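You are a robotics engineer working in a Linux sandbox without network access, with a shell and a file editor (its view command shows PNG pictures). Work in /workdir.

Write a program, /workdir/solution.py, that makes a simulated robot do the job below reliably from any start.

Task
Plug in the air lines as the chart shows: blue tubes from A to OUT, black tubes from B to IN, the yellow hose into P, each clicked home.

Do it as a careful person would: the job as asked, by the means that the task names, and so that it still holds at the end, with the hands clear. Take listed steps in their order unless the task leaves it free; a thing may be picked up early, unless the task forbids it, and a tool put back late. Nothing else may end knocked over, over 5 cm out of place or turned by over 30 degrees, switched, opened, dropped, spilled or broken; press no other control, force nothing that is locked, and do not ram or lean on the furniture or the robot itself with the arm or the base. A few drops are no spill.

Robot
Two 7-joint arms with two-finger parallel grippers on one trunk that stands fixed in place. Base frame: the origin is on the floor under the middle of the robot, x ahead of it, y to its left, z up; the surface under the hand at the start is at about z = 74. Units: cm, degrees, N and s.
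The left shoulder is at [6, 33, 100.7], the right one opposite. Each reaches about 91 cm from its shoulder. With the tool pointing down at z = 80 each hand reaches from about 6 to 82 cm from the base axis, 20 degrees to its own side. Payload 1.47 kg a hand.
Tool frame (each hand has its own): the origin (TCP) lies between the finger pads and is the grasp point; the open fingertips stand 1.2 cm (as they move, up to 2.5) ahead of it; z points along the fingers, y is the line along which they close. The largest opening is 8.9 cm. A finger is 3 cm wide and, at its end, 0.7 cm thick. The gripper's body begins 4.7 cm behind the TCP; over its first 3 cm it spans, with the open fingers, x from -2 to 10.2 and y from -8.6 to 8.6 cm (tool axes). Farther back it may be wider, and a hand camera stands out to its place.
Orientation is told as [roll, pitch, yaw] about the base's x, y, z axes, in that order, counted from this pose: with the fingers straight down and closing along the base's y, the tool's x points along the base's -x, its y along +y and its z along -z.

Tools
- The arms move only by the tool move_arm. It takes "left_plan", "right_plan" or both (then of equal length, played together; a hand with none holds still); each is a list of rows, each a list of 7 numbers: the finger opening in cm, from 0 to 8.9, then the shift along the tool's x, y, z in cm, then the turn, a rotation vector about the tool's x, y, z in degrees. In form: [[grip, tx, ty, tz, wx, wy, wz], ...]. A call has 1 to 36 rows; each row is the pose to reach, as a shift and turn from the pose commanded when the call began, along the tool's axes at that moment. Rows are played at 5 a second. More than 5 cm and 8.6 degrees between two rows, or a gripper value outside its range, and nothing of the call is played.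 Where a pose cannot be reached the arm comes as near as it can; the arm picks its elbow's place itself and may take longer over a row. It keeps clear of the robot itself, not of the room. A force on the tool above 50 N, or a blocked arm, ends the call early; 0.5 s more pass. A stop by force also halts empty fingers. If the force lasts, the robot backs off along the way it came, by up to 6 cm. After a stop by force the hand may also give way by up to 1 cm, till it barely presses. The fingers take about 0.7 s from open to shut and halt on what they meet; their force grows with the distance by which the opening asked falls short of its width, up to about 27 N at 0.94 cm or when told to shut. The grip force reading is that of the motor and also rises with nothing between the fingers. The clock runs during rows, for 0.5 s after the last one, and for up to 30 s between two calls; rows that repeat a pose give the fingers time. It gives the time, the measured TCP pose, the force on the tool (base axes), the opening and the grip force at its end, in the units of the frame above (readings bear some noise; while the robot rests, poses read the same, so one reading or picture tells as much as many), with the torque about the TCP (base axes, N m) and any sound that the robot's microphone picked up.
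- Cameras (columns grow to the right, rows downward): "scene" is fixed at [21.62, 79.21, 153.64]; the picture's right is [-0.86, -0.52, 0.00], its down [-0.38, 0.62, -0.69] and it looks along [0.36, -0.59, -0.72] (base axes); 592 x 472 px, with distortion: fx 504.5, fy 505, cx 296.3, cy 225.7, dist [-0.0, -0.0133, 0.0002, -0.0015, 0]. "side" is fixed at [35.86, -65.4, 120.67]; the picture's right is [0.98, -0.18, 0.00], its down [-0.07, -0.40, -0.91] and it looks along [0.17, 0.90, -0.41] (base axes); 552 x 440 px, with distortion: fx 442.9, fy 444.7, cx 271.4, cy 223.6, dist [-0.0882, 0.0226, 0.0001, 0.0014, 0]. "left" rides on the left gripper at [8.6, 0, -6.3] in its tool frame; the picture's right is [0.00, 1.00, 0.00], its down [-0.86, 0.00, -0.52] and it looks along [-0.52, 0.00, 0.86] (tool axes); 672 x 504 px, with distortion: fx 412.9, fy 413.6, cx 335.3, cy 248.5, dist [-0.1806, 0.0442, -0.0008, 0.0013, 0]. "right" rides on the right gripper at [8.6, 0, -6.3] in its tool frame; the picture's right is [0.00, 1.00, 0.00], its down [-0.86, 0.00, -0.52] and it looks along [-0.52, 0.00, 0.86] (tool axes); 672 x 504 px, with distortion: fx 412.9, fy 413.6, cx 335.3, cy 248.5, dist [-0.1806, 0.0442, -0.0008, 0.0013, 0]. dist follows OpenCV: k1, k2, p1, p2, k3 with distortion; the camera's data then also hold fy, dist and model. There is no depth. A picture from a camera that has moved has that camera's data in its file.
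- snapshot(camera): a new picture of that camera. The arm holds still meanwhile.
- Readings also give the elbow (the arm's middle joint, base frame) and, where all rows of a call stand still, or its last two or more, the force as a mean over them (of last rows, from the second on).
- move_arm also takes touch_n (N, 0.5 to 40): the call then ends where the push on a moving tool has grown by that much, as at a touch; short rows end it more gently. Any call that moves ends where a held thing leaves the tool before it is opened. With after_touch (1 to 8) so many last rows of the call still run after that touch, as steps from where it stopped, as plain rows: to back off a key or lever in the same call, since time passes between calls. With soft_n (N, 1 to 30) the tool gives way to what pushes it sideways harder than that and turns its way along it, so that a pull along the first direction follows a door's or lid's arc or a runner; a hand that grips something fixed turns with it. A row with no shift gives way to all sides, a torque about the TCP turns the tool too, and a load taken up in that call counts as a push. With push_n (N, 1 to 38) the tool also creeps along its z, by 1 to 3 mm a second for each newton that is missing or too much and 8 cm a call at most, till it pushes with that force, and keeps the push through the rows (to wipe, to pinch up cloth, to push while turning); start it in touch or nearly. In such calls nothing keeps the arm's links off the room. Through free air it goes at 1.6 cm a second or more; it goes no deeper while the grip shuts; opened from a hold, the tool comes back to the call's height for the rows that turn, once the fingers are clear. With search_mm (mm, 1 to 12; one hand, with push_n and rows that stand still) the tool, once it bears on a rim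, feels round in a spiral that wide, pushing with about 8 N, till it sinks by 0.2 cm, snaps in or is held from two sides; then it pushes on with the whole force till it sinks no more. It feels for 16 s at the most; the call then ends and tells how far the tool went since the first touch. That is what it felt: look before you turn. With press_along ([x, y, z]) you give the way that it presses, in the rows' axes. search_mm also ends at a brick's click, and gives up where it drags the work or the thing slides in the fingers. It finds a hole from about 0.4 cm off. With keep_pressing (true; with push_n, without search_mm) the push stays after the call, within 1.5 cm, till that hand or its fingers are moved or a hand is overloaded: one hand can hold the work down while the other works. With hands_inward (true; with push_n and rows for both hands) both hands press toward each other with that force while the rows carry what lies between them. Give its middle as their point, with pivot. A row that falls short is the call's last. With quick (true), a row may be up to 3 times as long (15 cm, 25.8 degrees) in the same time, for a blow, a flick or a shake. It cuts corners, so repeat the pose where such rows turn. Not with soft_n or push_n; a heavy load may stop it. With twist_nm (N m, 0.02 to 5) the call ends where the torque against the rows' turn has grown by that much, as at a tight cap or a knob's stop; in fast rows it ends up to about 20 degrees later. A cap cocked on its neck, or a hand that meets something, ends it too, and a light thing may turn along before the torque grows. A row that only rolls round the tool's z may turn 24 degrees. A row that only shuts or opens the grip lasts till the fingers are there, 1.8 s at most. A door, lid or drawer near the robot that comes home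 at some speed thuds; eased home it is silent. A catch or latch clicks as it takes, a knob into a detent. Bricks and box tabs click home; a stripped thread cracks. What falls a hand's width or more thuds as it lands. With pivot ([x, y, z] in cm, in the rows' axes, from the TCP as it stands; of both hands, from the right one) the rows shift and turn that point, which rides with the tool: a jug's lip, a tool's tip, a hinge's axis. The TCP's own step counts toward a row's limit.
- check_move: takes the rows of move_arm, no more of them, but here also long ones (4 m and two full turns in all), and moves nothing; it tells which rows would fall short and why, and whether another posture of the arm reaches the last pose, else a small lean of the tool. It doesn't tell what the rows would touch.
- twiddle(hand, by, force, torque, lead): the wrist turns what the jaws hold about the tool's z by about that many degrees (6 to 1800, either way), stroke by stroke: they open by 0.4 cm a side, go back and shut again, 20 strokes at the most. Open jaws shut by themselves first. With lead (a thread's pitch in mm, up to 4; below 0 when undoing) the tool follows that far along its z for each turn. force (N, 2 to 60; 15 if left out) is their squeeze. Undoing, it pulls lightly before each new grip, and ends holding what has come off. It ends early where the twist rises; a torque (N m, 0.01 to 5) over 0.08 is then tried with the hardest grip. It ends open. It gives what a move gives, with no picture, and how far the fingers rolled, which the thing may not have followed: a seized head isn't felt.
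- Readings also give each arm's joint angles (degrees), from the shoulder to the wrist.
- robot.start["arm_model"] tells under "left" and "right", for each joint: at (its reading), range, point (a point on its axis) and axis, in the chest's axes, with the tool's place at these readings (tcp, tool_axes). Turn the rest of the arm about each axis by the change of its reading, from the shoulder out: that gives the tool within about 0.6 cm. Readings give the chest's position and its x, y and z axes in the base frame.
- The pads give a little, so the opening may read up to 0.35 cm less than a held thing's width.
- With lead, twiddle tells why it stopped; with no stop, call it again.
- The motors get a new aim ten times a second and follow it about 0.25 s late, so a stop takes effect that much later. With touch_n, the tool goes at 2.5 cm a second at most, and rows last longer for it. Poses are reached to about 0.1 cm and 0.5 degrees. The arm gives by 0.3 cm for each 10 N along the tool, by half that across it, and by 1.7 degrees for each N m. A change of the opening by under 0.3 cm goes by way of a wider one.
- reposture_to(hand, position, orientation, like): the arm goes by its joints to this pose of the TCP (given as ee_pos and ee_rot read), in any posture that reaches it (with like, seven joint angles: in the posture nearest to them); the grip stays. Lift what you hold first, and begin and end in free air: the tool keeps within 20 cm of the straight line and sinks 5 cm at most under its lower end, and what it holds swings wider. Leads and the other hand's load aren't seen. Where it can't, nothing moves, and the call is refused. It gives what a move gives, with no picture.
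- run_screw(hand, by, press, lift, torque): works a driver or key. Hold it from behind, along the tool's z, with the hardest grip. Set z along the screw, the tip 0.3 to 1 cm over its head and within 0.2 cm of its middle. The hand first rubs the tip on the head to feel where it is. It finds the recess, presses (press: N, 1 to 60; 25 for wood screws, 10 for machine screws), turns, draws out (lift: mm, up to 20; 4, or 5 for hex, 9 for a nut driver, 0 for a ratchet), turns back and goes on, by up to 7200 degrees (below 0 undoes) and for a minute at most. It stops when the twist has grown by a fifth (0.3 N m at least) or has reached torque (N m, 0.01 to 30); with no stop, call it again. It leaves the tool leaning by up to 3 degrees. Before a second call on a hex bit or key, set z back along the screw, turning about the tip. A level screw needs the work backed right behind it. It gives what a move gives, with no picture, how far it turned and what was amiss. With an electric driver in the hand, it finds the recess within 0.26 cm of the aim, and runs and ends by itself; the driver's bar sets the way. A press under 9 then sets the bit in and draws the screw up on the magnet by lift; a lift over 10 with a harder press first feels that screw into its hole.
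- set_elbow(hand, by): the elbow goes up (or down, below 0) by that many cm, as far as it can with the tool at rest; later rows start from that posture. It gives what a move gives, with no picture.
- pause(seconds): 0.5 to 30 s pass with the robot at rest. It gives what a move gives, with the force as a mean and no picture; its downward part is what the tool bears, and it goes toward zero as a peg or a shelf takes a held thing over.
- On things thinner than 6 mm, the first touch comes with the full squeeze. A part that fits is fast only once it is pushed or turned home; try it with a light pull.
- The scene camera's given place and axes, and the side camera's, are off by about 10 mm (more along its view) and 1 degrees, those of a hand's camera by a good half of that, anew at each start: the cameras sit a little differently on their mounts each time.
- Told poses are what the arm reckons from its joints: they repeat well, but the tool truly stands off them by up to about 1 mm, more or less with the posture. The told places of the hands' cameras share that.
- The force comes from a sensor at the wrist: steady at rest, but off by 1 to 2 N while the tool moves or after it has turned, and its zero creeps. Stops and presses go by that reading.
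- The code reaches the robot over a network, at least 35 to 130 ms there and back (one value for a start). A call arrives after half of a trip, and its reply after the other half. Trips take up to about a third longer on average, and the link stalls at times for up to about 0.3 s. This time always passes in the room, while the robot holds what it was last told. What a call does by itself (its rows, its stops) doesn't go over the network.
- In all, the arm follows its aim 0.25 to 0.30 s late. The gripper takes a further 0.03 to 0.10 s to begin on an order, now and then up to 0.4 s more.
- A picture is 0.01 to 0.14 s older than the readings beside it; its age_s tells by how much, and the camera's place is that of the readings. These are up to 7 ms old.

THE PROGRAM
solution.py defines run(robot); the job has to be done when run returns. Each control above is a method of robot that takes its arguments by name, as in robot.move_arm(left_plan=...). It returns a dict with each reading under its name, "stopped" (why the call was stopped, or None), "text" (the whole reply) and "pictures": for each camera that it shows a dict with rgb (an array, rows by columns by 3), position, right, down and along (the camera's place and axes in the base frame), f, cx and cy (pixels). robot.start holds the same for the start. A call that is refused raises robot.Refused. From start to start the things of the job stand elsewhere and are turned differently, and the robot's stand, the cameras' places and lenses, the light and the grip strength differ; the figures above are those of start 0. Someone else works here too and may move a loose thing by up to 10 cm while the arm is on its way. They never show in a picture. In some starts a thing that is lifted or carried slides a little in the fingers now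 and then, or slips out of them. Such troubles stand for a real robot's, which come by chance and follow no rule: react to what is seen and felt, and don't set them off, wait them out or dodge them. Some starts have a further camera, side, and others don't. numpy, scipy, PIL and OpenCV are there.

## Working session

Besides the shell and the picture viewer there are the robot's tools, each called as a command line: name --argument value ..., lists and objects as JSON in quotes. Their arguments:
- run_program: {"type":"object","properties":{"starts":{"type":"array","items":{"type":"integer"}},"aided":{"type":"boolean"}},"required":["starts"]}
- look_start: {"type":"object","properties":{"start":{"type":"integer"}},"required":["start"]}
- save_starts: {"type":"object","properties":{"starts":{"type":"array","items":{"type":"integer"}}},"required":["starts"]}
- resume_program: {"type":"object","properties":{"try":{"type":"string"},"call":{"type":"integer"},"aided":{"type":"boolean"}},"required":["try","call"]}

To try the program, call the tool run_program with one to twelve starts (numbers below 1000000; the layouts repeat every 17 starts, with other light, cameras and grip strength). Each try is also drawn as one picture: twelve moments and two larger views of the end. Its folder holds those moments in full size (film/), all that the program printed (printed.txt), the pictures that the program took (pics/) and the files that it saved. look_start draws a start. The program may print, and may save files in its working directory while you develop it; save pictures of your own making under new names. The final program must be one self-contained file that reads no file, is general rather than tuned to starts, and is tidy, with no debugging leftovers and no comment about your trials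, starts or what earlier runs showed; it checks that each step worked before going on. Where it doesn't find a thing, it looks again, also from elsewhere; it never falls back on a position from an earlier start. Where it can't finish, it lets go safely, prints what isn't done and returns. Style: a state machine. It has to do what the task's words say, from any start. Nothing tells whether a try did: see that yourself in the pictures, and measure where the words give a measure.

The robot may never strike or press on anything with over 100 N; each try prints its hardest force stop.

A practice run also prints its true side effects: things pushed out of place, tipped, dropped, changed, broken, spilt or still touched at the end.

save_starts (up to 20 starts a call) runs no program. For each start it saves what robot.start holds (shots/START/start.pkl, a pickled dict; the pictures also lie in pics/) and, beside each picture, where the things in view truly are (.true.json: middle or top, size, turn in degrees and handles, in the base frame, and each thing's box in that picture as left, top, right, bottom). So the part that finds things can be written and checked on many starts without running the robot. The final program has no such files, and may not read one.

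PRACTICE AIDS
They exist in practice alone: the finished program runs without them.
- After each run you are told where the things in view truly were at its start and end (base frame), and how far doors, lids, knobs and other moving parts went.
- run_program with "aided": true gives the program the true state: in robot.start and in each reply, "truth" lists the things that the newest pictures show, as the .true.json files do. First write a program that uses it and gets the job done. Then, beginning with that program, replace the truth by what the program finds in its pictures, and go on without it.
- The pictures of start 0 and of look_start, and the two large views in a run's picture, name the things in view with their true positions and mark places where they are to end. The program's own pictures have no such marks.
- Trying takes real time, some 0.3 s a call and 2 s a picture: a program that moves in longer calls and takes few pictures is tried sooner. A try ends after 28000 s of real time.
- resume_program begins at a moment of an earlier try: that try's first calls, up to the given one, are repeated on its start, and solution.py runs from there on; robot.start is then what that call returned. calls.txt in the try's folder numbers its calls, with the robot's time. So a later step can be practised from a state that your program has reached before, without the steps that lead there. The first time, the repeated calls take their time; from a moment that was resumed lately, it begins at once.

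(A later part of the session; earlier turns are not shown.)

run_program --starts '[70,71,72,73,74,75,76,77,78,79]' --aided true

```text
start 70: the program ran to its end; ended at 997 s after 477 calls; force stops 0; side effects: none; picture: runs/038_start70/film.png
truly, at the start (base frame, cm): blue air tube middle [32.1, 8.9, 74.4]; blue air plug middle [34.7, -13.2, 74.7], turned -173.0 degrees; blue air plug middle [29.5, 31.1, 74.7], turned 7.0 degrees; black air tube middle [54.4, 28.7, 74.4]; black air plug middle [56.7, 6.5, 74.7], turned -174.0 degrees; black air plug middle [51.7, 50.9, 74.7], turned 6.0 degrees; blue air tube middle [46.6, 11.6, 74.4]; blue air plug middle [44.9, -10.6, 74.7], turned 176.0 degrees; blue air plug middle [47.9, 34.0, 74.7], turned -4.0 degrees; black air tube middle [51.7, 20.5, 74.4]; black air plug middle [53.8, -1.8, 74.7], turned -175.0 degrees; black air plug middle [49.5, 42.7, 74.7], turned 5.0 degrees; yellow air hose middle [46.2, -25.8, 74.8]; yellow air plug middle [55.7, -15.5, 74.8], turned -88.0 degrees; air line chart middle [82.5, 12.1, 91.6], turned -92.0 degrees
truly, at the end (base frame, cm): blue air tube middle [47.5, -4.5, 77.2]; blue air plug middle [58.8, -11.0, 79.8], turned -90.0 degrees; blue air plug middle [58.8, 0.2, 79.8], turned -91.0 degrees; black air tube middle [45.5, -38.0, 75.1]; black air plug middle [29.9, -31.6, 74.7], turned 33.0 degrees; black air plug middle [58.9, -25.0, 74.8], turned -20.0 degrees; blue air tube middle [49.1, 28.8, 78.1]; blue air plug middle [58.9, 43.0, 79.8], turned -89.0 degrees; blue air plug middle [58.8, 15.0, 79.8], turned -91.0 degrees; black air tube middle [49.2, -9.6, 78.5]; black air plug middle [58.8, -23.0, 79.8], turned -90.0 degrees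; black air plug middle [58.8, 5.0, 79.7], turned -90.0 degrees; yellow air hose middle [40.6, -33.9, 74.8]; yellow air plug middle [32.1, -18.2, 74.8], turned -19.0 degrees; white bottle middle [56.7, -90.5, 85.0], turned -61.0 degrees
test at 2B
TEST DROP at [-15.0, -28.0, 46.0, 60.0, -15.0, -25.0]
lay_out: stopped (test)
pick: the fingers closed without the black plug
pick: the fingers closed without the black plug
pick: the fingers closed without the black plug
No black plug can be taken for port 1B.
Not plugged in: pusher IN, 1B, P.

start 71: the program ran to its end; ended at 457 s after 223 calls; force stops 0; side effects: none; picture: runs/038_start71/film.png
truly, at the start (base frame, cm): blue air tube middle [32.4, 32.5, 74.4]; blue air plug middle [35.3, 10.3, 74.7], turned -173.0 degrees; blue air plug middle [29.6, 54.7, 74.7], turned 7.0 degrees; black air tube middle [45.7, 44.4, 74.4]; black air plug middle [42.7, 22.3, 74.7], turned 173.0 degrees; black air plug middle [48.4, 66.6, 74.7], turned -7.0 degrees; blue air tube middle [47.5, 24.7, 74.4]; blue air plug middle [44.9, 2.6, 74.7], turned 173.0 degrees; blue air plug middle [49.7, 47.0, 74.7], turned -6.0 degrees; black air tube middle [56.7, 39.3, 74.4]; black air plug middle [58.4, 17.1, 74.7], turned -176.0 degrees; black air plug middle [55.0, 61.6, 74.7], turned 4.0 degrees; yellow air hose middle [44.8, -12.1, 74.8]; yellow air plug middle [51.6, 0.9, 74.8], turned -95.0 degrees
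truly, at the end (base frame, cm): blue air tube middle [39.5, 38.9, 76.2]; blue air plug middle [58.9, 30.0, 79.8], turned -90.0 degrees; blue air plug middle [24.0, 54.4, 74.7], turned 38.0 degrees; black air tube middle [45.7, 44.4, 74.4]; black air plug middle [42.7, 22.3, 74.7], turned 173.0 degrees; black air plug middle [48.4, 66.6, 74.7], turned -7.0 degrees; blue air tube middle [47.4, 9.2, 77.6]; blue air plug middle [58.7, 4.0, 79.8], turned -89.0 degrees; blue air plug middle [58.9, 15.2, 79.8], turned -90.0 degrees; black air tube middle [55.9, 44.6, 74.4]; black air plug middle [58.0, 22.4, 74.7], turned -174.0 degrees; black air plug middle [53.9, 66.9, 74.7], turned 5.0 degrees; yellow air hose middle [40.8, -18.6, 74.8]; yellow air plug middle [32.5, -2.4, 74.8], turned -36.0 degrees; white bottle middle [56.7, -75.5, 85.0], turned -61.0 degrees; white bottle middle [56.4, -80.7, 85.0], turned -90.0 degrees
test at 1A
TEST DROP at [-16.0, 39.0, 49.0, 26.0, 25.0, -30.0]
lay_out: stopped (test)
No blue plug can be taken for port pusher OUT.
Not plugged in: pusher OUT, pusher IN, 1B, P, 2B, lifter IN.

start 72: the program ran to its end; ended at 834 s after 396 calls; force stops 0; side effects: none; picture: runs/038_start72/film.png
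truly, at the start (base frame, cm): blue air tube middle [43.0, 31.3, 74.6]; blue air plug middle [45.4, 9.1, 74.7], turned -174.0 degrees; blue air plug middle [41.9, 53.5, 74.7], turned -1.0 degrees; black air tube middle [42.2, 18.9, 74.4]; black air plug middle [39.4, -3.3, 74.7], turned 176.0 degrees; black air plug middle [47.7, 40.4, 74.7], turned -22.0 degrees; blue air tube middle [55.9, 30.1, 74.6]; blue air plug middle [50.9, 8.4, 74.7], turned 171.0 degrees; blue air plug middle [61.8, 51.6, 74.7], turned -17.0 degrees; black air tube middle [53.7, 17.7, 74.4]; black air plug middle [49.5, -3.3, 74.7], turned 152.0 degrees; black air plug middle [46.1, 36.8, 75.5], turned 39.0 degrees; yellow air hose middle [50.6, -23.3, 74.8]; yellow air plug middle [59.4, -14.9, 74.8], turned -90.0 degrees
truly, at the end (base frame, cm): blue air tube middle [52.6, 0.6, 76.9]; blue air plug middle [63.8, -6.0, 79.7], turned -90.0 degrees; blue air plug middle [63.8, 5.2, 79.8], turned -91.0 degrees; black air tube middle [55.0, -3.0, 78.3]; black air plug middle [63.8, -18.0, 79.8], turned -91.0 degrees; black air plug middle [63.8, 10.0, 79.8], turned -90.0 degrees; blue air tube middle [54.4, 34.1, 78.4]; blue air plug middle [63.8, 48.0, 79.8], turned -89.0 degrees; blue air plug middle [63.8, 20.0, 79.8], turned 90.0 degrees; black air tube middle [52.2, 29.5, 78.1]; black air plug middle [63.8, 36.0, 79.8], turned -89.0 degrees; black air plug middle [63.8, 24.8, 79.8], turned -90.0 degrees; yellow air hose middle [56.9, -6.9, 77.7]; yellow air plug middle [63.8, 14.9, 79.8], turned -86.0 degrees; white bottle middle [61.7, -85.5, 85.0], turned -61.0 degrees
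test at lifter OUT
TEST DROP at [-22.0, -38.0, 1.0, -76.0, -0.0, 0.0]
carry: stopped (test)
test at P
TEST DROP at [-21.0, -19.0, 9.0, 46.0, 0.0, 0.0]
carry: stopped (test)
All air lines are plugged in.

start 73: the program ran to its end; ended at 831 s after 391 calls; force stops 0; side effects: none; picture: runs/038_start73/film.png
truly, at the start (base frame, cm): blue air tube middle [36.9, 10.4, 74.4]; blue air plug middle [37.9, -11.9, 74.7], turned -178.0 degrees; blue air plug middle [36.0, 32.8, 74.7], turned 2.0 degrees; black air tube middle [39.9, 23.6, 74.4]; black air plug middle [41.7, 1.3, 74.7], turned -175.0 degrees; black air plug middle [37.7, 45.9, 74.7], turned 5.0 degrees; blue air tube middle [56.5, 17.1, 74.4]; blue air plug middle [56.1, -5.2, 74.7], turned 180.0 degrees; blue air plug middle [56.4, 39.5, 74.7], turned 0.0 degrees; black air tube middle [52.0, 20.8, 74.4]; black air plug middle [52.3, -1.5, 74.7], turned -179.0 degrees; black air plug middle [51.7, 43.2, 74.7], turned 1.0 degrees; yellow air hose middle [46.7, -27.9, 74.8]; yellow air plug middle [57.1, -19.3, 74.8], turned -84.0 degrees
truly, at the end (base frame, cm): blue air tube middle [47.7, -4.0, 76.8]; blue air plug middle [58.8, 0.2, 79.8], turned -91.0 degrees; blue air plug middle [58.8, -11.0, 79.8], turned -90.0 degrees; black air tube middle [47.3, 26.0, 77.6]; black air plug middle [58.9, 31.0, 79.8], turned -90.0 degrees; black air plug middle [58.8, 19.8, 79.8], turned -90.0 degrees; blue air tube middle [49.6, 28.7, 78.0]; blue air plug middle [58.9, 15.0, 79.8], turned -90.0 degrees; blue air plug middle [58.9, 43.0, 79.8], turned -90.0 degrees; black air tube middle [49.8, -8.3, 78.2]; black air plug middle [58.8, -23.0, 79.8], turned -91.0 degrees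; black air plug middle [58.8, 5.0, 79.8], turned -90.0 degrees; yellow air hose middle [51.8, -12.1, 77.7]; yellow air plug middle [58.8, 9.8, 79.8], turned -86.0 degrees; white bottle middle [56.7, -90.5, 85.0], turned -61.0 degrees
test at pusher OUT
TEST DROP at [-7.0, 33.0, 10.0, 6.0, 0.0, 9.0]
carry: stopped (test)
test at lifter IN
TEST DROP at [-6.0, -33.0, 10.0, -0.0, 0.0, -0.0]
carry: stopped (test)
All air lines are plugged in.

start 74: the program ran to its end; ended at 616 s after 310 calls; force stops 0; side effects: none; picture: runs/038_start74/film.png
truly, at the start (base frame, cm): blue air tube middle [43.6, 25.7, 74.4]; blue air plug middle [39.3, 3.7, 74.7], turned 171.0 degrees; blue air plug middle [48.9, 47.4, 74.7], turned -13.0 degrees; black air tube middle [43.9, 11.7, 74.4]; black air plug middle [39.9, -10.3, 74.7], turned 171.0 degrees; black air plug middle [46.8, 33.9, 74.7], turned -4.0 degrees; blue air tube middle [59.4, 15.6, 74.4]; blue air plug middle [64.0, -6.0, 74.7], turned -175.0 degrees; blue air plug middle [49.6, 35.3, 74.7], turned 33.0 degrees; black air tube middle [56.8, 18.2, 74.6]; black air plug middle [57.0, -4.0, 74.7], turned -175.0 degrees; black air plug middle [57.8, 40.5, 74.7], turned -3.0 degrees; yellow air hose middle [51.9, -24.2, 74.8]; yellow air plug middle [62.3, -13.8, 74.8], turned -91.0 degrees
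truly, at the end (base frame, cm): blue air tube middle [52.3, -4.4, 77.7]; blue air plug middle [63.8, -11.0, 79.8], turned -90.0 degrees; blue air plug middle [63.8, 0.2, 79.8], turned -90.0 degrees; black air tube middle [39.4, 29.8, 74.5]; black air plug middle [39.1, 7.4, 74.8], turned -2.0 degrees; black air plug middle [39.6, 52.2, 74.8], turned -179.0 degrees; blue air tube middle [56.3, 45.9, 74.7]; blue air plug middle [39.3, 56.5, 74.7], turned 36.0 degrees; blue air plug middle [75.7, 50.2, 74.8], turned -54.0 degrees; black air tube middle [61.4, 28.6, 74.4]; black air plug middle [63.4, 6.4, 74.7], turned -173.0 degrees; black air plug middle [61.2, 51.0, 74.7], turned -3.0 degrees; yellow air hose middle [45.2, -32.2, 74.8]; yellow air plug middle [36.3, -15.4, 74.8], turned -17.0 degrees
test at 1A
TEST DROP at [-10.0, 37.0, 49.0, 13.0, 18.0, -31.0]
lay_out: stopped (test)
pick: the fingers closed without the blue plug
No blue plug can be taken for port 1A.
Not plugged in: pusher OUT, pusher IN, 1B, 1A, P, 2B, lifter IN.

start 75: the program ran to its end; ended at 910 s after 457 calls; force stops 0; side effects: none; picture: runs/038_start75/film.png
truly, at the start (base frame, cm): blue air tube middle [39.8, 28.7, 74.5]; blue air plug middle [37.3, 6.6, 74.8], turned 173.0 degrees; blue air plug middle [41.4, 51.0, 74.7], turned -3.0 degrees; black air tube middle [37.0, 15.6, 74.4]; black air plug middle [41.9, -6.3, 74.7], turned -167.0 degrees; black air plug middle [31.8, 37.3, 74.7], turned 13.0 degrees; blue air tube middle [44.4, 8.7, 74.4]; blue air plug middle [43.5, -13.6, 74.7], turned 178.0 degrees; blue air plug middle [44.8, 31.1, 74.7], turned -2.0 degrees; black air tube middle [50.2, 20.4, 74.4]; black air plug middle [53.3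, -1.7, 74.7], turned -172.0 degrees; black air plug middle [47.1, 42.6, 74.7], turned 8.0 degrees; yellow air hose middle [44.0, -27.4, 74.8]; yellow air plug middle [50.3, -16.4, 74.8], turned -84.0 degrees
truly, at the end (base frame, cm): blue air tube middle [49.3, 29.5, 78.2]; blue air plug middle [58.9, 43.0, 79.8], turned -89.0 degrees; blue air plug middle [58.8, 15.0, 79.8], turned -91.0 degrees; black air tube middle [47.2, 26.0, 77.9]; black air plug middle [58.8, 31.0, 79.8], turned -90.0 degrees; black air plug middle [58.8, 19.8, 79.8], turned -90.0 degrees; blue air tube middle [47.7, -5.8, 76.8]; blue air plug middle [58.8, -11.1, 79.8], turned -89.0 degrees; blue air plug middle [58.8, 0.2, 79.8], turned -90.0 degrees; black air tube middle [49.9, -8.2, 78.1]; black air plug middle [58.8, -23.0, 79.8], turned -91.0 degrees; black air plug middle [58.8, 5.0, 79.8], turned -89.0 degrees; yellow air hose middle [51.9, -11.9, 77.6]; yellow air plug middle [58.8, 9.9, 79.8], turned -86.0 degrees; white bottle middle [56.7, -90.5, 85.0], turned -61.0 degrees
test at lifter OUT
TEST DROP at [-24.0, -35.0, 6.0, -77.0, 0.0, 0.0]
carry: stopped (test)
test at 2B
TEST DROP at [-14.0, 52.0, 49.0, 90.0, 5.0, -5.0]
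lay_out: stopped (test)
pick: the fingers closed without the black plug
pick: the fingers closed without the black plug
pick: the fingers closed without the black plug
All air lines are plugged in.

start 76: the program ran to its end; ended at 933 s after 481 calls; force stops 0; side effects: none; picture: runs/038_start76/film.png
truly, at the start (base frame, cm): blue air tube middle [36.3, 26.4, 74.4]; blue air plug middle [36.7, 4.1, 74.7], turned -179.0 degrees; blue air plug middle [36.0, 48.8, 74.7], turned 1.0 degrees; black air tube middle [41.9, 23.5, 74.4]; black air plug middle [42.9, 1.1, 74.7], turned -177.0 degrees; black air plug middle [40.6, 45.8, 74.7], turned 3.0 degrees; blue air tube middle [58.8, 36.7, 74.4]; blue air plug middle [58.4, 14.4, 74.7], turned 180.0 degrees; blue air plug middle [58.7, 59.1, 74.7], turned 0.0 degrees; black air tube middle [51.5, 21.6, 74.4]; black air plug middle [52.9, -0.7, 74.7], turned -176.0 degrees; black air plug middle [50.0, 43.9, 74.7], turned 4.0 degrees; yellow air hose middle [46.1, -18.4, 74.8]; yellow air plug middle [55.7, -10.5, 74.8], turned -90.0 degrees
truly, at the end (base frame, cm): blue air tube middle [47.6, 5.5, 76.8]; blue air plug middle [58.8, -1.0, 79.8], turned -90.0 degrees; blue air plug middle [58.8, 10.2, 79.7], turned -91.0 degrees; black air tube middle [47.2, 36.0, 77.8]; black air plug middle [58.9, 41.0, 79.8], turned -90.0 degrees; black air plug middle [58.8, 29.8, 79.7], turned -91.0 degrees; blue air tube middle [49.2, 38.7, 78.0]; blue air plug middle [58.9, 53.0, 79.8], turned -90.0 degrees; blue air plug middle [58.8, 25.0, 79.8], turned -91.0 degrees; black air tube middle [49.8, 1.6, 78.1]; black air plug middle [58.8, -13.0, 79.8], turned -91.0 degrees; black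 air plug middle [58.8, 15.0, 79.8], turned -90.0 degrees; yellow air hose middle [51.8, -2.0, 77.7]; yellow air plug middle [58.8, 19.8, 79.8], turned -86.0 degrees; white bottle middle [56.7, -80.5, 85.0], turned -61.0 degrees; white bottle middle [56.4, -85.7, 85.0], turned -90.0 degrees
test at pusher IN
TEST DROP at [-22.0, 30.0, 9.0, 62.0, 0.0, 1.0]
carry: stopped (test)
test at P
TEST DROP at [-8.0, -3.0, 10.0, 8.0, -0.0, 0.0]
carry: stopped (test)
All air lines are plugged in.

start 77: the program ran to its end; ended at 741 s after 354 calls; force stops 0; side effects: none; picture: runs/038_start77/film.png
truly, at the start (base frame, cm): blue air tube middle [32.6, 40.1, 74.4]; blue air plug middle [35.2, 17.8, 74.7], turned -173.0 degrees; blue air plug middle [30.1, 62.3, 74.7], turned 7.0 degrees; black air tube middle [38.6, 24.5, 74.4]; black air plug middle [38.5, 2.2, 74.7], turned 180.0 degrees; black air plug middle [38.5, 46.9, 74.7], turned 0.0 degrees; blue air tube middle [49.5, 43.4, 74.5]; blue air plug middle [50.7, 21.2, 74.8], turned -171.0 degrees; blue air plug middle [49.0, 65.8, 74.7], turned 0.0 degrees; black air tube middle [50.4, 31.3, 74.4]; black air plug middle [48.5, 9.1, 74.7], turned 176.0 degrees; black air plug middle [52.4, 53.6, 74.7], turned -5.0 degrees; yellow air hose middle [39.6, -13.1, 74.8]; yellow air plug middle [47.0, -4.5, 74.8], turned -93.0 degrees
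truly, at the end (base frame, cm): blue air tube middle [44.4, 44.6, 78.1]; blue air plug middle [53.9, 58.0, 79.8], turned -90.0 degrees; blue air plug middle [53.9, 30.0, 79.8], turned -91.0 degrees; black air tube middle [42.2, 41.1, 77.8]; black air plug middle [53.9, 46.0, 79.8], turned -90.0 degrees; black air plug middle [53.9, 34.8, 79.8], turned -90.0 degrees; blue air tube middle [43.4, 7.4, 77.4]; blue air plug middle [53.8, 4.0, 79.8], turned 91.0 degrees; blue air plug middle [53.8, 15.2, 79.8], turned 90.0 degrees; black air tube middle [44.3, 6.5, 77.6]; black air plug middle [53.8, -8.0, 79.8], turned -92.0 degrees; black air plug middle [53.8, 19.9, 79.8], turned -88.0 degrees; yellow air hose middle [46.7, 2.8, 78.0]; yellow air plug middle [53.8, 24.8, 79.8], turned -86.0 degrees; white bottle middle [51.7, -75.5, 85.0], turned -61.0 degrees; white bottle middle [51.4, -80.7, 85.0], turned -90.0 degrees
test at 2A
TEST DROP at [-15.0, -32.0, 49.0, 60.0, -5.0, -10.0]
lay_out: stopped (test)
test at 1A
TEST DROP at [-25.0, 34.0, 9.0, 96.0, 0.0, -0.0]
lay_out: stopped (test)
All air lines are plugged in.

start 78: the program ran to its end; ended at 931 s after 427 calls; force stops 0; side effects: none; picture: runs/038_start78/film.png
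truly, at the start (base frame, cm): blue air tube middle [41.5, 24.3, 74.4]; blue air plug middle [42.5, 2.2, 74.7], turned 177.0 degrees; blue air plug middle [39.6, 46.5, 74.7], turned 2.0 degrees; black air tube middle [42.1, 31.9, 74.6]; black air plug middle [36.6, 10.6, 74.7], turned 157.0 degrees; black air plug middle [42.0, 54.0, 74.7], turned 8.0 degrees; blue air tube middle [52.5, 26.1, 74.4]; blue air plug middle [48.9, 4.1, 74.7], turned 171.0 degrees; blue air plug middle [55.0, 48.4, 74.7], turned -4.0 degrees; black air tube middle [56.8, 43.1, 74.4]; black air plug middle [58.8, 20.9, 74.7], turned -175.0 degrees; black air plug middle [54.7, 65.4, 74.7], turned 5.0 degrees; yellow air hose middle [44.6, -12.9, 74.8]; yellow air plug middle [52.0, -3.5, 74.8], turned -89.0 degrees
truly, at the end (base frame, cm): blue air tube middle [49.3, 44.6, 78.3]; blue air plug middle [58.9, 58.0, 79.8], turned -90.0 degrees; blue air plug middle [58.9, 30.0, 79.8], turned -91.0 degrees; black air tube middle [50.0, 7.1, 78.3]; black air plug middle [58.8, -8.0, 79.8], turned -91.0 degrees; black air plug middle [58.8, 20.0, 79.8], turned -90.0 degrees; blue air tube middle [47.4, 9.1, 76.8]; blue air plug middle [58.8, 15.2, 79.8], turned -91.0 degrees; blue air plug middle [58.8, 4.0, 79.8], turned -90.0 degrees; black air tube middle [47.3, 41.1, 78.2]; black air plug middle [58.9, 34.8, 79.8], turned 89.0 degrees; black air plug middle [58.9, 46.0, 79.8], turned 90.0 degrees; yellow air hose middle [52.0, 3.1, 77.8]; yellow air plug middle [58.8, 24.9, 79.8], turned -86.0 degrees; white bottle middle [56.7, -75.5, 85.0], turned -61.0 degrees; white bottle middle [56.4, -80.7, 85.0], turned -90.0 degrees
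test at 2B
TEST DROP at [-15.0, -27.0, 49.0, 60.0, -5.0, -10.0]
lay_out: stopped (test)
test at lifter IN
TEST DROP at [-12.0, -33.0, 11.0, -22.0, -0.0, -0.0]
carry: stopped (test)
All air lines are plugged in.

start 79: the program ran to its end; ended at 776 s after 381 calls; force stops 0; side effects: none; picture: runs/038_start79/film.png
truly, at the start (base frame, cm): blue air tube middle [40.4, 18.1, 74.4]; blue air plug middle [41.3, -4.3, 74.7], turned -178.0 degrees; blue air plug middle [39.6, 40.4, 74.7], turned 2.0 degrees; black air tube middle [45.5, 5.8, 74.4]; black air plug middle [44.4, -16.6, 74.7], turned 178.0 degrees; black air plug middle [46.3, 28.1, 74.7], turned -2.0 degrees; blue air tube middle [60.2, 20.8, 74.4]; blue air plug middle [63.6, -1.2, 74.7], turned -171.0 degrees; blue air plug middle [55.9, 42.8, 74.7], turned 10.0 degrees; black air tube middle [58.8, 10.8, 74.4]; black air plug middle [59.7, -11.5, 74.7], turned -178.0 degrees; black air plug middle [58.7, 33.2, 74.8], turned 0.0 degrees; yellow air hose middle [50.7, -29.2, 74.8]; yellow air plug middle [59.3, -18.5, 74.8], turned -95.0 degrees
truly, at the end (base frame, cm): blue air tube middle [52.6, -9.3, 76.9]; blue air plug middle [63.8, -16.0, 79.8], turned -90.0 degrees; blue air plug middle [63.8, -4.8, 79.8], turned -91.0 degrees; black air tube middle [52.2, 21.0, 77.8]; black air plug middle [63.9, 26.0, 79.8], turned -90.0 degrees; black air plug middle [63.8, 14.8, 79.8], turned -90.0 degrees; blue air tube middle [54.2, 23.7, 78.0]; blue air plug middle [63.9, 38.0, 79.8], turned -90.0 degrees; blue air plug middle [63.8, 10.0, 79.8], turned -91.0 degrees; black air tube middle [54.9, -13.2, 78.2]; black air plug middle [63.8, -28.0, 79.8], turned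 -91.0 degrees; black air plug middle [63.8, 0.0, 79.8], turned -90.0 degrees; yellow air hose middle [56.9, -17.0, 77.7]; yellow air plug middle [63.8, 4.9, 79.8], turned -86.0 degrees
test at pusher OUT
TEST DROP at [-8.0, 32.0, 11.0, 10.0, 0.0, 4.0]
carry: stopped (test)
test at lifter IN
TEST DROP at [-22.0, -29.0, 3.0, -69.0, 0.0, 0.0]
carry: stopped (test)
All air lines are plugged in.
```

```bash
cd /workdir && python3 sh.py 038_start71 | tail -32 | cut -c1-420; echo; echo ------; python3 sh.py 038_start74 | sed -n '/TEST DROP/,$p' | cut -c1-420
```

```text
== FIND_BENCH  # 0 == CALIBRATE  # 1 bench [60.09 25.07 74.05] 0.07 [array([-0.29,  0.24, -0.38,  0.15,  0.16, -0.29]), array([-0.03,  0.37, -0.67,  0.09, -0.35, -0.23])]
== SURVEY  # 21 seen [('black', [-1.6, -7.7], -86, 0.87), ('blue', [-15.1, -22.4], -94, 0.84), ('black', [-17.3, -2.6], -98, 0.82), ('blue', [-10.3, 21.9], 84, 0.77), ('blue', [-24.6, -14.8], -81, 0.77), ('black', [-11.4, 41.6], 82, 0.72), ('black', [-4.8, 36.9], 94, 0.7), ('yellow', [-8.5, -24.3], -6, 0.65), ('blue', [-30.6, 29.5], 99, 0.64)]
== CHOOSE  # 29 grip left ('yellow', [-8.5, -24.3], -6, 0.65) 1.05 0 0 room 1.01 strain 0.0 -> ('yellow', [-27.4, -27.4], 55, 0.65) depth 0.0
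== PICK  # 29 grip left ('yellow', [-8.5, -24.3], -6, 0.65) 1.05 0 0 room 1.01 strain 0.0 -> ('yellow', [-27.4, -27.4], 55, 0.65) depth -0.12
== PUT_DOWN  # 35 == SURVEY  # 39 seen [('black', [-1.5, -7.7], -84, 0.86), ('blue', [-15.5, -22.4], -99, 0.81), ('black', [-17.3, -2.6], -98, 0.8), ('blue', [-24.6, -14.8], -82, 0.77), ('blue', [-10.4, 21.9], 82, 0.76), ('yellow', [-27.3, -27.4], 52, 0.72), ('black', [-4.9, 36.7], 94, 0.71), ('black', [-11.4, 41.7], 81, 0.7), ('blue', [-30.6, 29.5], 99, 0.65)]
== CHOOSE  # 46 grip left ('black', [-4.9, 36.7], 94, 0.71) 1.05 0 -8 room 1.05 strain 0.0 -> ('black', [-5.0, 42.0], 90, 0.71) depth -0.12
== PICK  # 46 grip left ('black', [-4.9, 36.7], 94, 0.71) 1.05 0 -8 room 1.05 strain 0.0 -> ('black', [-5.0, 42.0], 90, 0.71) depth 0.2
== PUT_DOWN  # 52 == SURVEY  # 56 seen [('black', [-17.3, -2.6], -98, 0.82), ('black', [-2.1, -2.4], -82, 0.8), ('blue', [-10.3, 21.9], 84, 0.79), ('blue', [-15.4, -22.3], -96, 0.79), ('black', [-4.9, 42.0], 92, 0.76), ('blue', [-24.6, -14.8], -82, 0.75), ('yellow', [-27.3, -27.4], 52, 0.74), ('black', [-11.6, 41.6], 82, 0.72), ('blue', [-30.6, 29.5], 99, 0.61)]
== CHOOSE  # 64 grip left ('blue', [-10.3, 21.9], 84, 0.79) 1.05 0.0 0.0 room 1.15 strain 0.0 -> 2A depth 0.2
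== PICK  # 64 grip left ('blue', [-10.3, 21.9], 84, 0.79) 1.05 0.0 0.0 room 1.15 strain 0.0 -> 2A depth -0.01
== LAY_OUT  # 70 landing [-21.5 -40.1]
== INSERT  # 75 == SURVEY  # 82 seen [('blue', [-22.3, -34.8], -75, 0.71)]
== CHOOSE  # 86 grip right ('blue', [-22.3, -34.8], -75, 0.71) 1.05 0.0 0.0 room 1.15 strain 0.0 -> lifter OUT depth -0.01
== PICK  # 86 grip right ('blue', [-22.3, -34.8], -75, 0.71) 1.05 0.0 0.0 room 1.15 strain 0.0 -> lifter OUT depth -0.01
== CARRY  # 92 == INSERT  # 94 == SURVEY  # 102 seen [('black', [-2.0, -2.5], -82, 0.84), ('black', [-17.3, -2.9], -99, 0.79), ('blue', [-24.7, -14.7], -84, 0.75), ('yellow', [-27.6, -27.3], 54, 0.73), ('black', [-5.0, 42.0], 90, 0.71), ('black', [-11.6, 41.7], 82, 0.68), ('blue', [-30.6, 29.5], 99, 0.64)]
== CHOOSE  # 112 grip left ('blue', [-30.6, 29.5], 99, 0.64) 1.05 0.0 0.0 room 0.87 strain 0.0 -> 1A depth -0.01
== PICK  # 112 grip left ('blue', [-30.6, 29.5], 99, 0.64) 1.05 0.0 0.0 room 0.87 strain 0.0 -> 1A depth -0.03
== LAY_OUT  # 118   thud at 121
!! TEST DROP at [-16.0, 39.0, 49.0, 26.0, 25.0, -30.0]
!! Setback('stopped (test)')
== RECOVER  # 121 == INSPECT  # 125 == SURVEY  # 131 seen [('black', [-17.3, -2.8], -98, 0.81), ('black', [-1.9, -2.6], -86, 0.8), ('blue', [-5.1, 60.7], 106, 0.79), ('yellow', [-27.5, -27.4], 54, 0.73), ('black', [-11.6, 41.6], 82, 0.73), ('blue', [-23.4, 28.3], -162, 0.72), ('black', [-5.8, 41.9], 92, 0.68)]
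== CHOOSE  # 146 grip left ('blue', [-23.4, 28.3], -162, 0.72) 1.05 0.0 0.0 room 0.77 strain 0.0 -> 1A depth -0.03
== PICK  # 146 grip left ('blue', [-23.4, 28.3], -162, 0.72) 1.05 0.0 0.0 room 0.77 strain 0.0 -> 1A depth -0.01
== LAY_OUT  # 152 landing [-24.5  25.5]
== INSERT  # 158 == SURVEY  # 165 seen [('black', [-17.3, -2.6], -98, 0.82), ('black', [-1.9, -2.5], -86, 0.8), ('yellow', [-27.6, -27.3], 54, 0.74), ('black', [-5.9, 41.9], 94, 0.71), ('black', [-11.6, 41.6], 82, 0.7)]
== CHOOSE  # 174 == SURVEY  # 174 seen [('black', [-2.1, -2.4], -82, 0.83), ('black', [-17.3, -2.6], -98, 0.82), ('yellow', [-27.5, -27.4], 54, 0.72), ('black', [-5.9, 42.0], 96, 0.72), ('black', [-11.6, 41.7], 82, 0.69)]
== CHOOSE  # 189 == SURVEY  # 189 seen [('black', [-2.0, -2.7], -84, 0.85), ('black', [-17.2, -2.7], -98, 0.77), ('black', [-11.6, 41.9], 82, 0.76), ('black', [-5.9, 42.0], 94, 0.74), ('yellow', [-27.6, -27.3], 54, 0.68)]
== CHOOSE  # 205 == SURVEY  # 205 seen [('yellow', [-27.4, -27.3], 54, 0.86), ('black', [-11.6, 41.7], 82, 0.79), ('black', [-5.9, 42.0], 94, 0.78), ('black', [-2.0, -2.6], -82, 0.72), ('black', [-17.2, -2.4], -98, 0.6)]
== CHOOSE  # 221 == FINISH  # 221 

------
!! TEST DROP at [-10.0, 37.0, 49.0, 13.0, 18.0, -31.0]
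!! Setback('stopped (test)')
== RECOVER  # 134 == INSPECT  # 139 == SURVEY  # 145 seen [('black', [-1.7, -3.5], -82, 0.82), ('black', [-26.7, -2.8], -98, 0.74), ('black', [-3.7, 41.0], 87, 0.71), ('yellow', [-28.7, -25.4], 75, 0.7), ('blue', [-23.8, 33.2], 128, 0.33)]
== CHOOSE  # 161 grip left ('blue', [-23.8, 33.2], 128, 0.33) -2.4 0 0 room 1.14 strain 0.0 -> ('blue', [-19.3, 34.7], 128, 0.33) depth -0.01
== PICK  # 161 grip left ('blue', [-23.8, 33.2], 128, 0.33) -2.4 0 0 room 1.14 strain 0.0 -> ('blue', [-19.3, 34.7], 128, 0.33) depth -0.01
== PUT_DOWN  # 167 == SURVEY  # 171 seen [('black', [-1.8, -3.3], -84, 0.83), ('black', [-26.7, -2.8], -96, 0.76), ('yellow', [-28.6, -25.4], 72, 0.73), ('black', [-3.7, 40.9], 86, 0.71), ('blue', [-23.1, 34.7], 123, 0.6)]
== CHOOSE  # 177 grip left ('blue', [-23.1, 34.7], 123, 0.6) 1.05 0 0 room 0.06 strain 0.0 -> ('blue', [-18.6, 37.7], 123, 0.6) depth -0.01
== PICK  # 177 grip left ('blue', [-23.1, 34.7], 123, 0.6) 1.05 0 0 room 0.06 strain 0.0 -> ('blue', [-18.6, 37.7], 123, 0.6) depth 0.5
== PUT_DOWN  # 183 == SURVEY  # 187 seen [('black', [-1.9, -3.3], -84, 0.84), ('black', [-25.8, -2.5], -90, 0.72), ('yellow', [-28.7, -25.4], 74, 0.72), ('black', [-3.7, 41.0], 86, 0.69), ('blue', [-23.2, 37.4], 122, 0.58)]
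== CHOOSE  # 193 grip left ('blue', [-23.2, 37.4], 122, 0.58) -2.4 0 0 room 0.63 strain 0.0 -> ('blue', [-18.7, 40.4], 122, 0.58) depth 0.5
== PICK  # 193 grip left ('blue', [-23.2, 37.4], 122, 0.58) -2.4 0 0 room 0.63 strain 0.0 -> ('blue', [-18.7, 40.4], 122, 0.58) depth -0.02
== PUT_DOWN  # 199 == SURVEY  # 203 seen [('black', [-1.9, -3.4], -84, 0.86), ('yellow', [-28.7, -25.5], 72, 0.73), ('black', [-25.9, -2.4], -88, 0.72), ('black', [-3.6, 41.0], 86, 0.7)]
== CHOOSE  # 209 == SURVEY  # 209 seen [('black', [-1.9, -3.4], -84, 0.86), ('yellow', [-28.7, -25.4], 74, 0.74), ('black', [-25.9, -2.5], -92, 0.73), ('black', [-3.6, 41.0], 87, 0.71), ('blue', [-22.8, 40.8], 123, 0.44), ('black', [-25.3, 42.0], 96, 0.38)]
== CHOOSE  # 221 grip left ('blue', [-22.8, 40.8], 123, 0.44) 1.05 0 0 room 0.07 strain 0.0 -> ('blue', [-19.8, 43.8], 123, 0.44) depth -0.02
== PICK  # 221 !! Setback('the fingers closed without the blue plug')
== RECOVER  # 227 == INSPECT  # 230 == SURVEY  # 236 seen [('black', [-1.8, -3.4], -82, 0.77), ('black', [-26.0, -2.5], -90, 0.73), ('yellow', [-28.8, -25.4], 74, 0.72), ('black', [-3.7, 41.0], 87, 0.7), ('blue', [-22.9, 41.3], 123, 0.47), ('black', [-25.4, 42.0], 98, 0.37)]
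== CHOOSE  # 252 grip left ('blue', [-22.9, 41.3], 123, 0.47) -2.4 0 0 room 1.08 strain 0.0 -> ('blue', [-19.9, 44.3], 123, 0.47) depth 1.3
== PICK  # 252 grip left ('blue', [-22.9, 41.3], 123, 0.47) -2.4 0 0 room 1.08 strain 0.0 -> ('blue', [-19.9, 44.3], 123, 0.47) depth 0.0
== PUT_DOWN  # 258 == SURVEY  # 262 seen [('black', [-1.8, -3.4], -84, 0.85), ('black', [-25.8, -2.5], -90, 0.73), ('yellow', [-28.7, -25.5], 74, 0.71), ('black', [-3.8, 41.0], 88, 0.7)]
== CHOOSE  # 268 == SURVEY  # 268 seen [('black', [-1.9, -3.3], -81, 0.85), ('black', [-25.9, -2.5], -92, 0.73), ('yellow', [-28.7, -25.4], 74, 0.72), ('black', [-3.6, 41.1], 86, 0.69), ('black', [-25.5, 42.0], 100, 0.39)]
== CHOOSE  # 281 == SURVEY  # 281 seen [('black', [-1.9, -3.5], -81, 0.81), ('black', [-3.7, 41.1], 87, 0.76), ('yellow', [-28.7, -25.4], 72, 0.74), ('black', [-26.0, -2.6], -92, 0.73), ('black', [-25.4, 42.0], 99, 0.48)]
== CHOOSE  # 296 == SURVEY  # 296 seen [('black', [-3.9, 41.0], 87, 0.73), ('yellow', [-28.8, -25.3], 75, 0.72), ('black', [-25.9, -2.1], -96, 0.68), ('black', [-1.9, -3.5], -82, 0.66), ('black', [-25.0, 42.0], 92, 0.47)]
== CHOOSE  # 308 == FINISH  # 308 
```

```bash
cd /workdir && python3 sh.py 038_start70 | sed -n '/TEST DROP/,$p' | cut -c1-360; echo; echo -----; python3 sh.py 038_start75 | sed -n '/TEST DROP at .-14/,$p' | cut -c1-360 | head -50
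```

```text
!! TEST DROP at [-15.0, -28.0, 46.0, 60.0, -15.0, -25.0]
!! Setback('stopped (test)')
== RECOVER  # 186 == INSPECT  # 190 == SURVEY  # 196 seen [('black', [-2.0, -35.4], 56, 0.87), ('black', [-29.6, -36.6], 100, 0.81), ('black', [-7.1, -3.2], -80, 0.8), ('yellow', [-28.7, -28.2], 74, 0.77), ('black', [-13.4, 41.1], 96, 0.68)]
== CHOOSE  # 212 grip left ('black', [-13.4, 41.1], 96, 0.68) 1.05 0.0 0.0 room 1.03 strain 0.0 -> 2B depth -0.01
== PICK  # 212 grip left ('black', [-13.4, 41.1], 96, 0.68) 1.05 0.0 0.0 room 1.03 strain 0.0 -> 2B depth -0.04
== LAY_OUT  # 218 landing [-18.8 -36.7]
== INSERT  # 223 == SURVEY  # 230 seen [('black', [-1.9, -35.3], 57, 0.86), ('black', [-29.4, -36.6], 99, 0.85), ('yellow', [-28.6, -28.1], 75, 0.77), ('black', [-16.1, -33.9], -60, 0.7)]
== CHOOSE  # 234 grip right ('black', [-16.1, -33.9], -60, 0.7) 1.05 0.0 0.0 room 1.15 strain 0.0 -> lifter IN depth -0.04
== PICK  # 234 grip right ('black', [-16.1, -33.9], -60, 0.7) 1.05 0.0 0.0 room 1.15 strain 0.0 -> lifter IN depth -0.02
== CARRY  # 240 == INSERT  # 242 == SURVEY  # 249 seen [('black', [-2.1, -35.2], 58, 0.82), ('black', [-29.5, -36.6], 99, 0.8), ('yellow', [-28.6, -28.1], 74, 0.76)]
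== CHOOSE  # 258 grip right ('black', [-29.5, -36.6], 99, 0.8) -2.4 0 0 room 0.81 strain 0.0 -> ('black', [-25.0, -36.6], 99, 0.8) depth -0.02
== PICK  # 258 grip right ('black', [-29.5, -36.6], 99, 0.8) -2.4 0 0 room 0.81 strain 0.0 -> ('black', [-25.0, -36.6], 99, 0.8) depth -0.06
== PUT_DOWN  # 267 == SURVEY  # 271 seen [('yellow', [-28.7, -28.2], 74, 0.78), ('black', [-1.8, -35.4], 66, 0.77), ('black', [-29.6, -38.1], 110, 0.69)]
== CHOOSE  # 281 grip right ('black', [-29.6, -38.1], 110, 0.69) 1.05 0 0 room 0.1 strain 0.0 -> ('black', [-25.1, -38.1], 110, 0.69) depth -0.06
== PICK  # 281 grip right ('black', [-29.6, -38.1], 110, 0.69) 1.05 0 0 room 0.1 strain 0.0 -> ('black', [-25.1, -38.1], 110, 0.69) depth 0.72
== PUT_DOWN  # 290 == SURVEY  # 294 seen [('black', [-29.7, -39.9], 114, 0.76), ('black', [-1.6, -35.2], 70, 0.76), ('yellow', [-28.5, -28.0], 75, 0.75)]
== CHOOSE  # 304 grip right ('black', [-29.7, -39.9], 114, 0.76) 1.05 0 0 room 0.11 strain 0.0 -> ('black', [-25.2, -38.4], 114, 0.76) depth 0.72
== PICK  # 304 grip right ('black', [-29.7, -39.9], 114, 0.76) 1.05 0 0 room 0.11 strain 0.0 -> ('black', [-25.2, -38.4], 114, 0.76) depth 0.67
== PUT_DOWN  # 313 == SURVEY  # 317 seen [('yellow', [-28.5, -27.9], 75, 0.79), ('black', [-29.9, -40.4], 118, 0.68), ('black', [-1.3, -35.1], 69, 0.65)]
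== CHOOSE  # 327 grip right ('black', [-29.9, -40.4], 118, 0.68) -2.4 0 0 room 0.06 strain 0.0 -> ('black', [-25.4, -38.9], 118, 0.68) depth 0.67
== PICK  # 327 !! Setback('the fingers closed without the black plug')
== RECOVER  # 336 == INSPECT  # 340 == SURVEY  # 345 seen [('yellow', [-28.5, -27.9], 75, 0.8), ('black', [-1.4, -35.2], 72, 0.76), ('black', [-29.8, -40.5], 114, 0.65)]
== CHOOSE  # 360 grip right ('black', [-29.8, -40.5], 114, 0.65) 1.05 0 0 room 0.08 strain 0.0 -> ('black', [-25.3, -39.0], 114, 0.65) depth 0.69
== PICK  # 360 grip right ('black', [-29.8, -40.5], 114, 0.65) 1.05 0 0 room 0.08 strain 0.0 -> ('black', [-25.3, -39.0], 114, 0.65) depth 0.88
== PUT_DOWN  # 369 == SURVEY  # 373 seen [('black', [-1.2, -35.1], 72, 0.81), ('yellow', [-28.3, -27.7], 75, 0.76), ('black', [-29.8, -41.3], 122, 0.57)]
== CHOOSE  # 383 grip right ('black', [-29.8, -41.3], 122, 0.57) -2.4 0 0 room 0.08 strain 0.0 -> ('black', [-25.3, -38.3], 122, 0.57) depth 0.88
== PICK  # 383 !! Setback('the fingers closed without the black plug')
== RECOVER  # 391 == INSPECT  # 395 == SURVEY  # 400 seen [('black', [-0.9, -35.0], 75, 0.8), ('yellow', [-28.0, -28.2], 72, 0.76), ('black', [-30.1, -41.4], 123, 0.64)]
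== CHOOSE  # 415 grip right ('black', [-30.1, -41.4], 123, 0.64) -2.4 0 0 room 0.02 strain 0.0 -> ('black', [-25.6, -38.4], 123, 0.64) depth 0.73
== PICK  # 415 !! Setback('the fingers closed without the black plug')
== RECOVER  # 423 == INSPECT  # 427 == SURVEY  # 433 seen [('black', [-1.1, -35.1], 75, 0.83), ('yellow', [-27.9, -28.1], 72, 0.77), ('black', [-30.1, -41.5], 123, 0.69)]
== CHOOSE  # 448 == SURVEY  # 448 seen [('black', [-1.1, -34.9], 74, 0.79), ('yellow', [-27.9, -28.1], 72, 0.75), ('black', [-30.2, -41.5], 123, 0.72)]
== CHOOSE  # 460 == SURVEY  # 460 seen [('black', [-1.2, -34.9], 76, 0.81), ('yellow', [-27.8, -28.2], 70, 0.77), ('black', [-30.1, -41.6], 123, 0.69)]
== CHOOSE  # 475 == FINISH  # 475 

-----
!! TEST DROP at [-14.0, 52.0, 49.0, 90.0, 5.0, -5.0]
!! Setback('stopped (test)')
== RECOVER  # 201 == INSPECT  # 205 == SURVEY  # 211 seen [('black', [-6.4, 22.3], -62, 0.81), ('yellow', [-28.7, -27.4], 68, 0.76), ('black', [-28.1, 27.3], 102, 0.66), ('black', [-28.0, 61.6], 106, 0.38)]
== CHOOSE  # 227 grip left ('black', [-28.0, 61.6], 106, 0.38) 1.05 0.0 0.0 room 1.15 strain 0.0 -> 2B depth -0.08
== PICK  # 227 grip left ('black', [-28.0, 61.6], 106, 0.38) 1.05 0.0 0.0 room 1.15 strain 0.0 -> 2B depth -0.11
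== LAY_OUT  # 233 landing [-21.5 -35.3]
== INSERT  # 238 == SURVEY  # 245 seen [('black', [-26.8, -31.1], -87, 0.81), ('yellow', [-28.7, -27.3], 68, 0.75)]
== CHOOSE  # 250 grip right ('black', [-26.8, -31.1], -87, 0.81) 1.05 0 0 room 0.13 strain 0.0 -> ('black', [-23.8, -34.1], -87, 0.81) depth -0.11
== PICK  # 250 !! Setback('the fingers closed without the black plug')
== RECOVER  # 256 == INSPECT  # 259 == SURVEY  # 265 seen [('yellow', [-29.2, -27.2], 69, 0.79), ('black', [-27.1, -31.5], -90, 0.77), ('black', [-28.1, 27.4], 104, 0.65), ('black', [-16.7, -10.7], -8, 0.34)]
== CHOOSE  # 286 grip right ('black', [-27.1, -31.5], -90, 0.77) 1.05 0 0 room 0.36 strain 0.0 -> ('black', [-24.1, -34.5], -90, 0.77) depth 1.24
== PICK  # 286 !! Setback('the fingers closed without the black plug')
== RECOVER  # 294 == INSPECT  # 297 == SURVEY  # 302 seen [('yellow', [-29.0, -27.1], 70, 0.79), ('black', [-27.4, -31.6], -92, 0.79), ('black', [-28.1, 27.3], 104, 0.65)]
== CHOOSE  # 321 grip right ('black', [-27.4, -31.6], -92, 0.79) -2.4 0 0 room 0.07 strain 0.0 -> ('black', [-24.4, -34.6], -92, 0.79) depth 1.22
== PICK  # 321 !! Setback('the fingers closed without the black plug')
== RECOVER  # 329 == INSPECT  # 332 == SURVEY  # 337 seen [('black', [-27.2, -31.7], -94, 0.81), ('yellow', [-29.1, -27.0], 70, 0.79), ('black', [-28.1, 27.3], 104, 0.66)]
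== CHOOSE  # 356 grip right ('black', [-27.2, -31.7], -94, 0.81) 1.05 0 0 room 0.36 strain 0.0 -> ('black', [-24.2, -34.7], -94, 0.81) depth 1.56
== PICK  # 356 grip right ('black', [-27.2, -31.7], -94, 0.81) 1.05 0 0 room 0.36 strain 0.0 -> ('black', [-24.2, -34.7], -94, 0.81) depth -0.04
== PUT_DOWN  # 364 == SURVEY  # 368 seen [('yellow', [-29.1, -27.0], 69, 0.77), ('black', [-24.2, -34.9], -92, 0.67)]
== CHOOSE  # 370 grip right ('black', [-24.2, -34.9], -92, 0.67) 1.05 0.0 0.0 room 1.15 strain 0.0 -> lifter IN depth -0.04
== PICK  # 370 grip right ('black', [-24.2, -34.9], -92, 0.67) 1.05 0.0 0.0 room 1.15 strain 0.0 -> lifter IN depth 0.01
== CARRY  # 376 == INSERT  # 378 == SURVEY  # 385 seen [('yellow', [-29.1, -27.0], 70, 0.78), ('black', [-28.1, 27.4], 104, 0.66)]
== CHOOSE  # 393 grip left ('black', [-28.1, 27.4], 104, 0.66) 1.05 0.0 0.0 room 1.15 strain 0.0 -> 1B depth 0.01
== PICK  # 393 grip left ('black', [-28.1, 27.4], 104, 0.66) 1.05 0.0 0.0 room 1.15 strain 0.0 -> 1B depth -0.05
== LAY_OUT  # 399 landing [-21.5  40.1]
== INSERT  # 404 == SURVEY  # 411 seen [('black', [-21.2, 37.2], 74, 0.75)]
== CHOOSE  # 414 grip left ('black', [-21.2, 37.2], 74, 0.75) 1.05 0.0 0.0 room 1.15 strain 0.0 -> pusher IN depth -0.05
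== PICK  # 414 grip left ('black', [-21.2, 37.2], 74, 0.75) 1.05 0.0 0.0 room 1.15 strain 0.0 -> pusher IN depth -0.08
== CARRY  # 420 == INSERT  # 422 == SURVEY  # 429 seen [('yellow', [-29.1, -27.0], 70, 0.76)]
== CHOOSE  # 436 grip left ('yellow', [-29.1, -27.0], 70, 0.76) 1.05 0.0 0.0 room 1.15 strain 0.0 -> P depth -0.08
== PICK  # 436 grip left ('yellow', [-29.1, -27.0], 70, 0.76) 1.05 0.0 0.0 room 1.15 strain 0.0 -> P depth -0.2
== CARRY  # 442 == INSERT  # 444 == SURVEY  # 451 == INSPECT  # 451 == FINISH  # 456 
```

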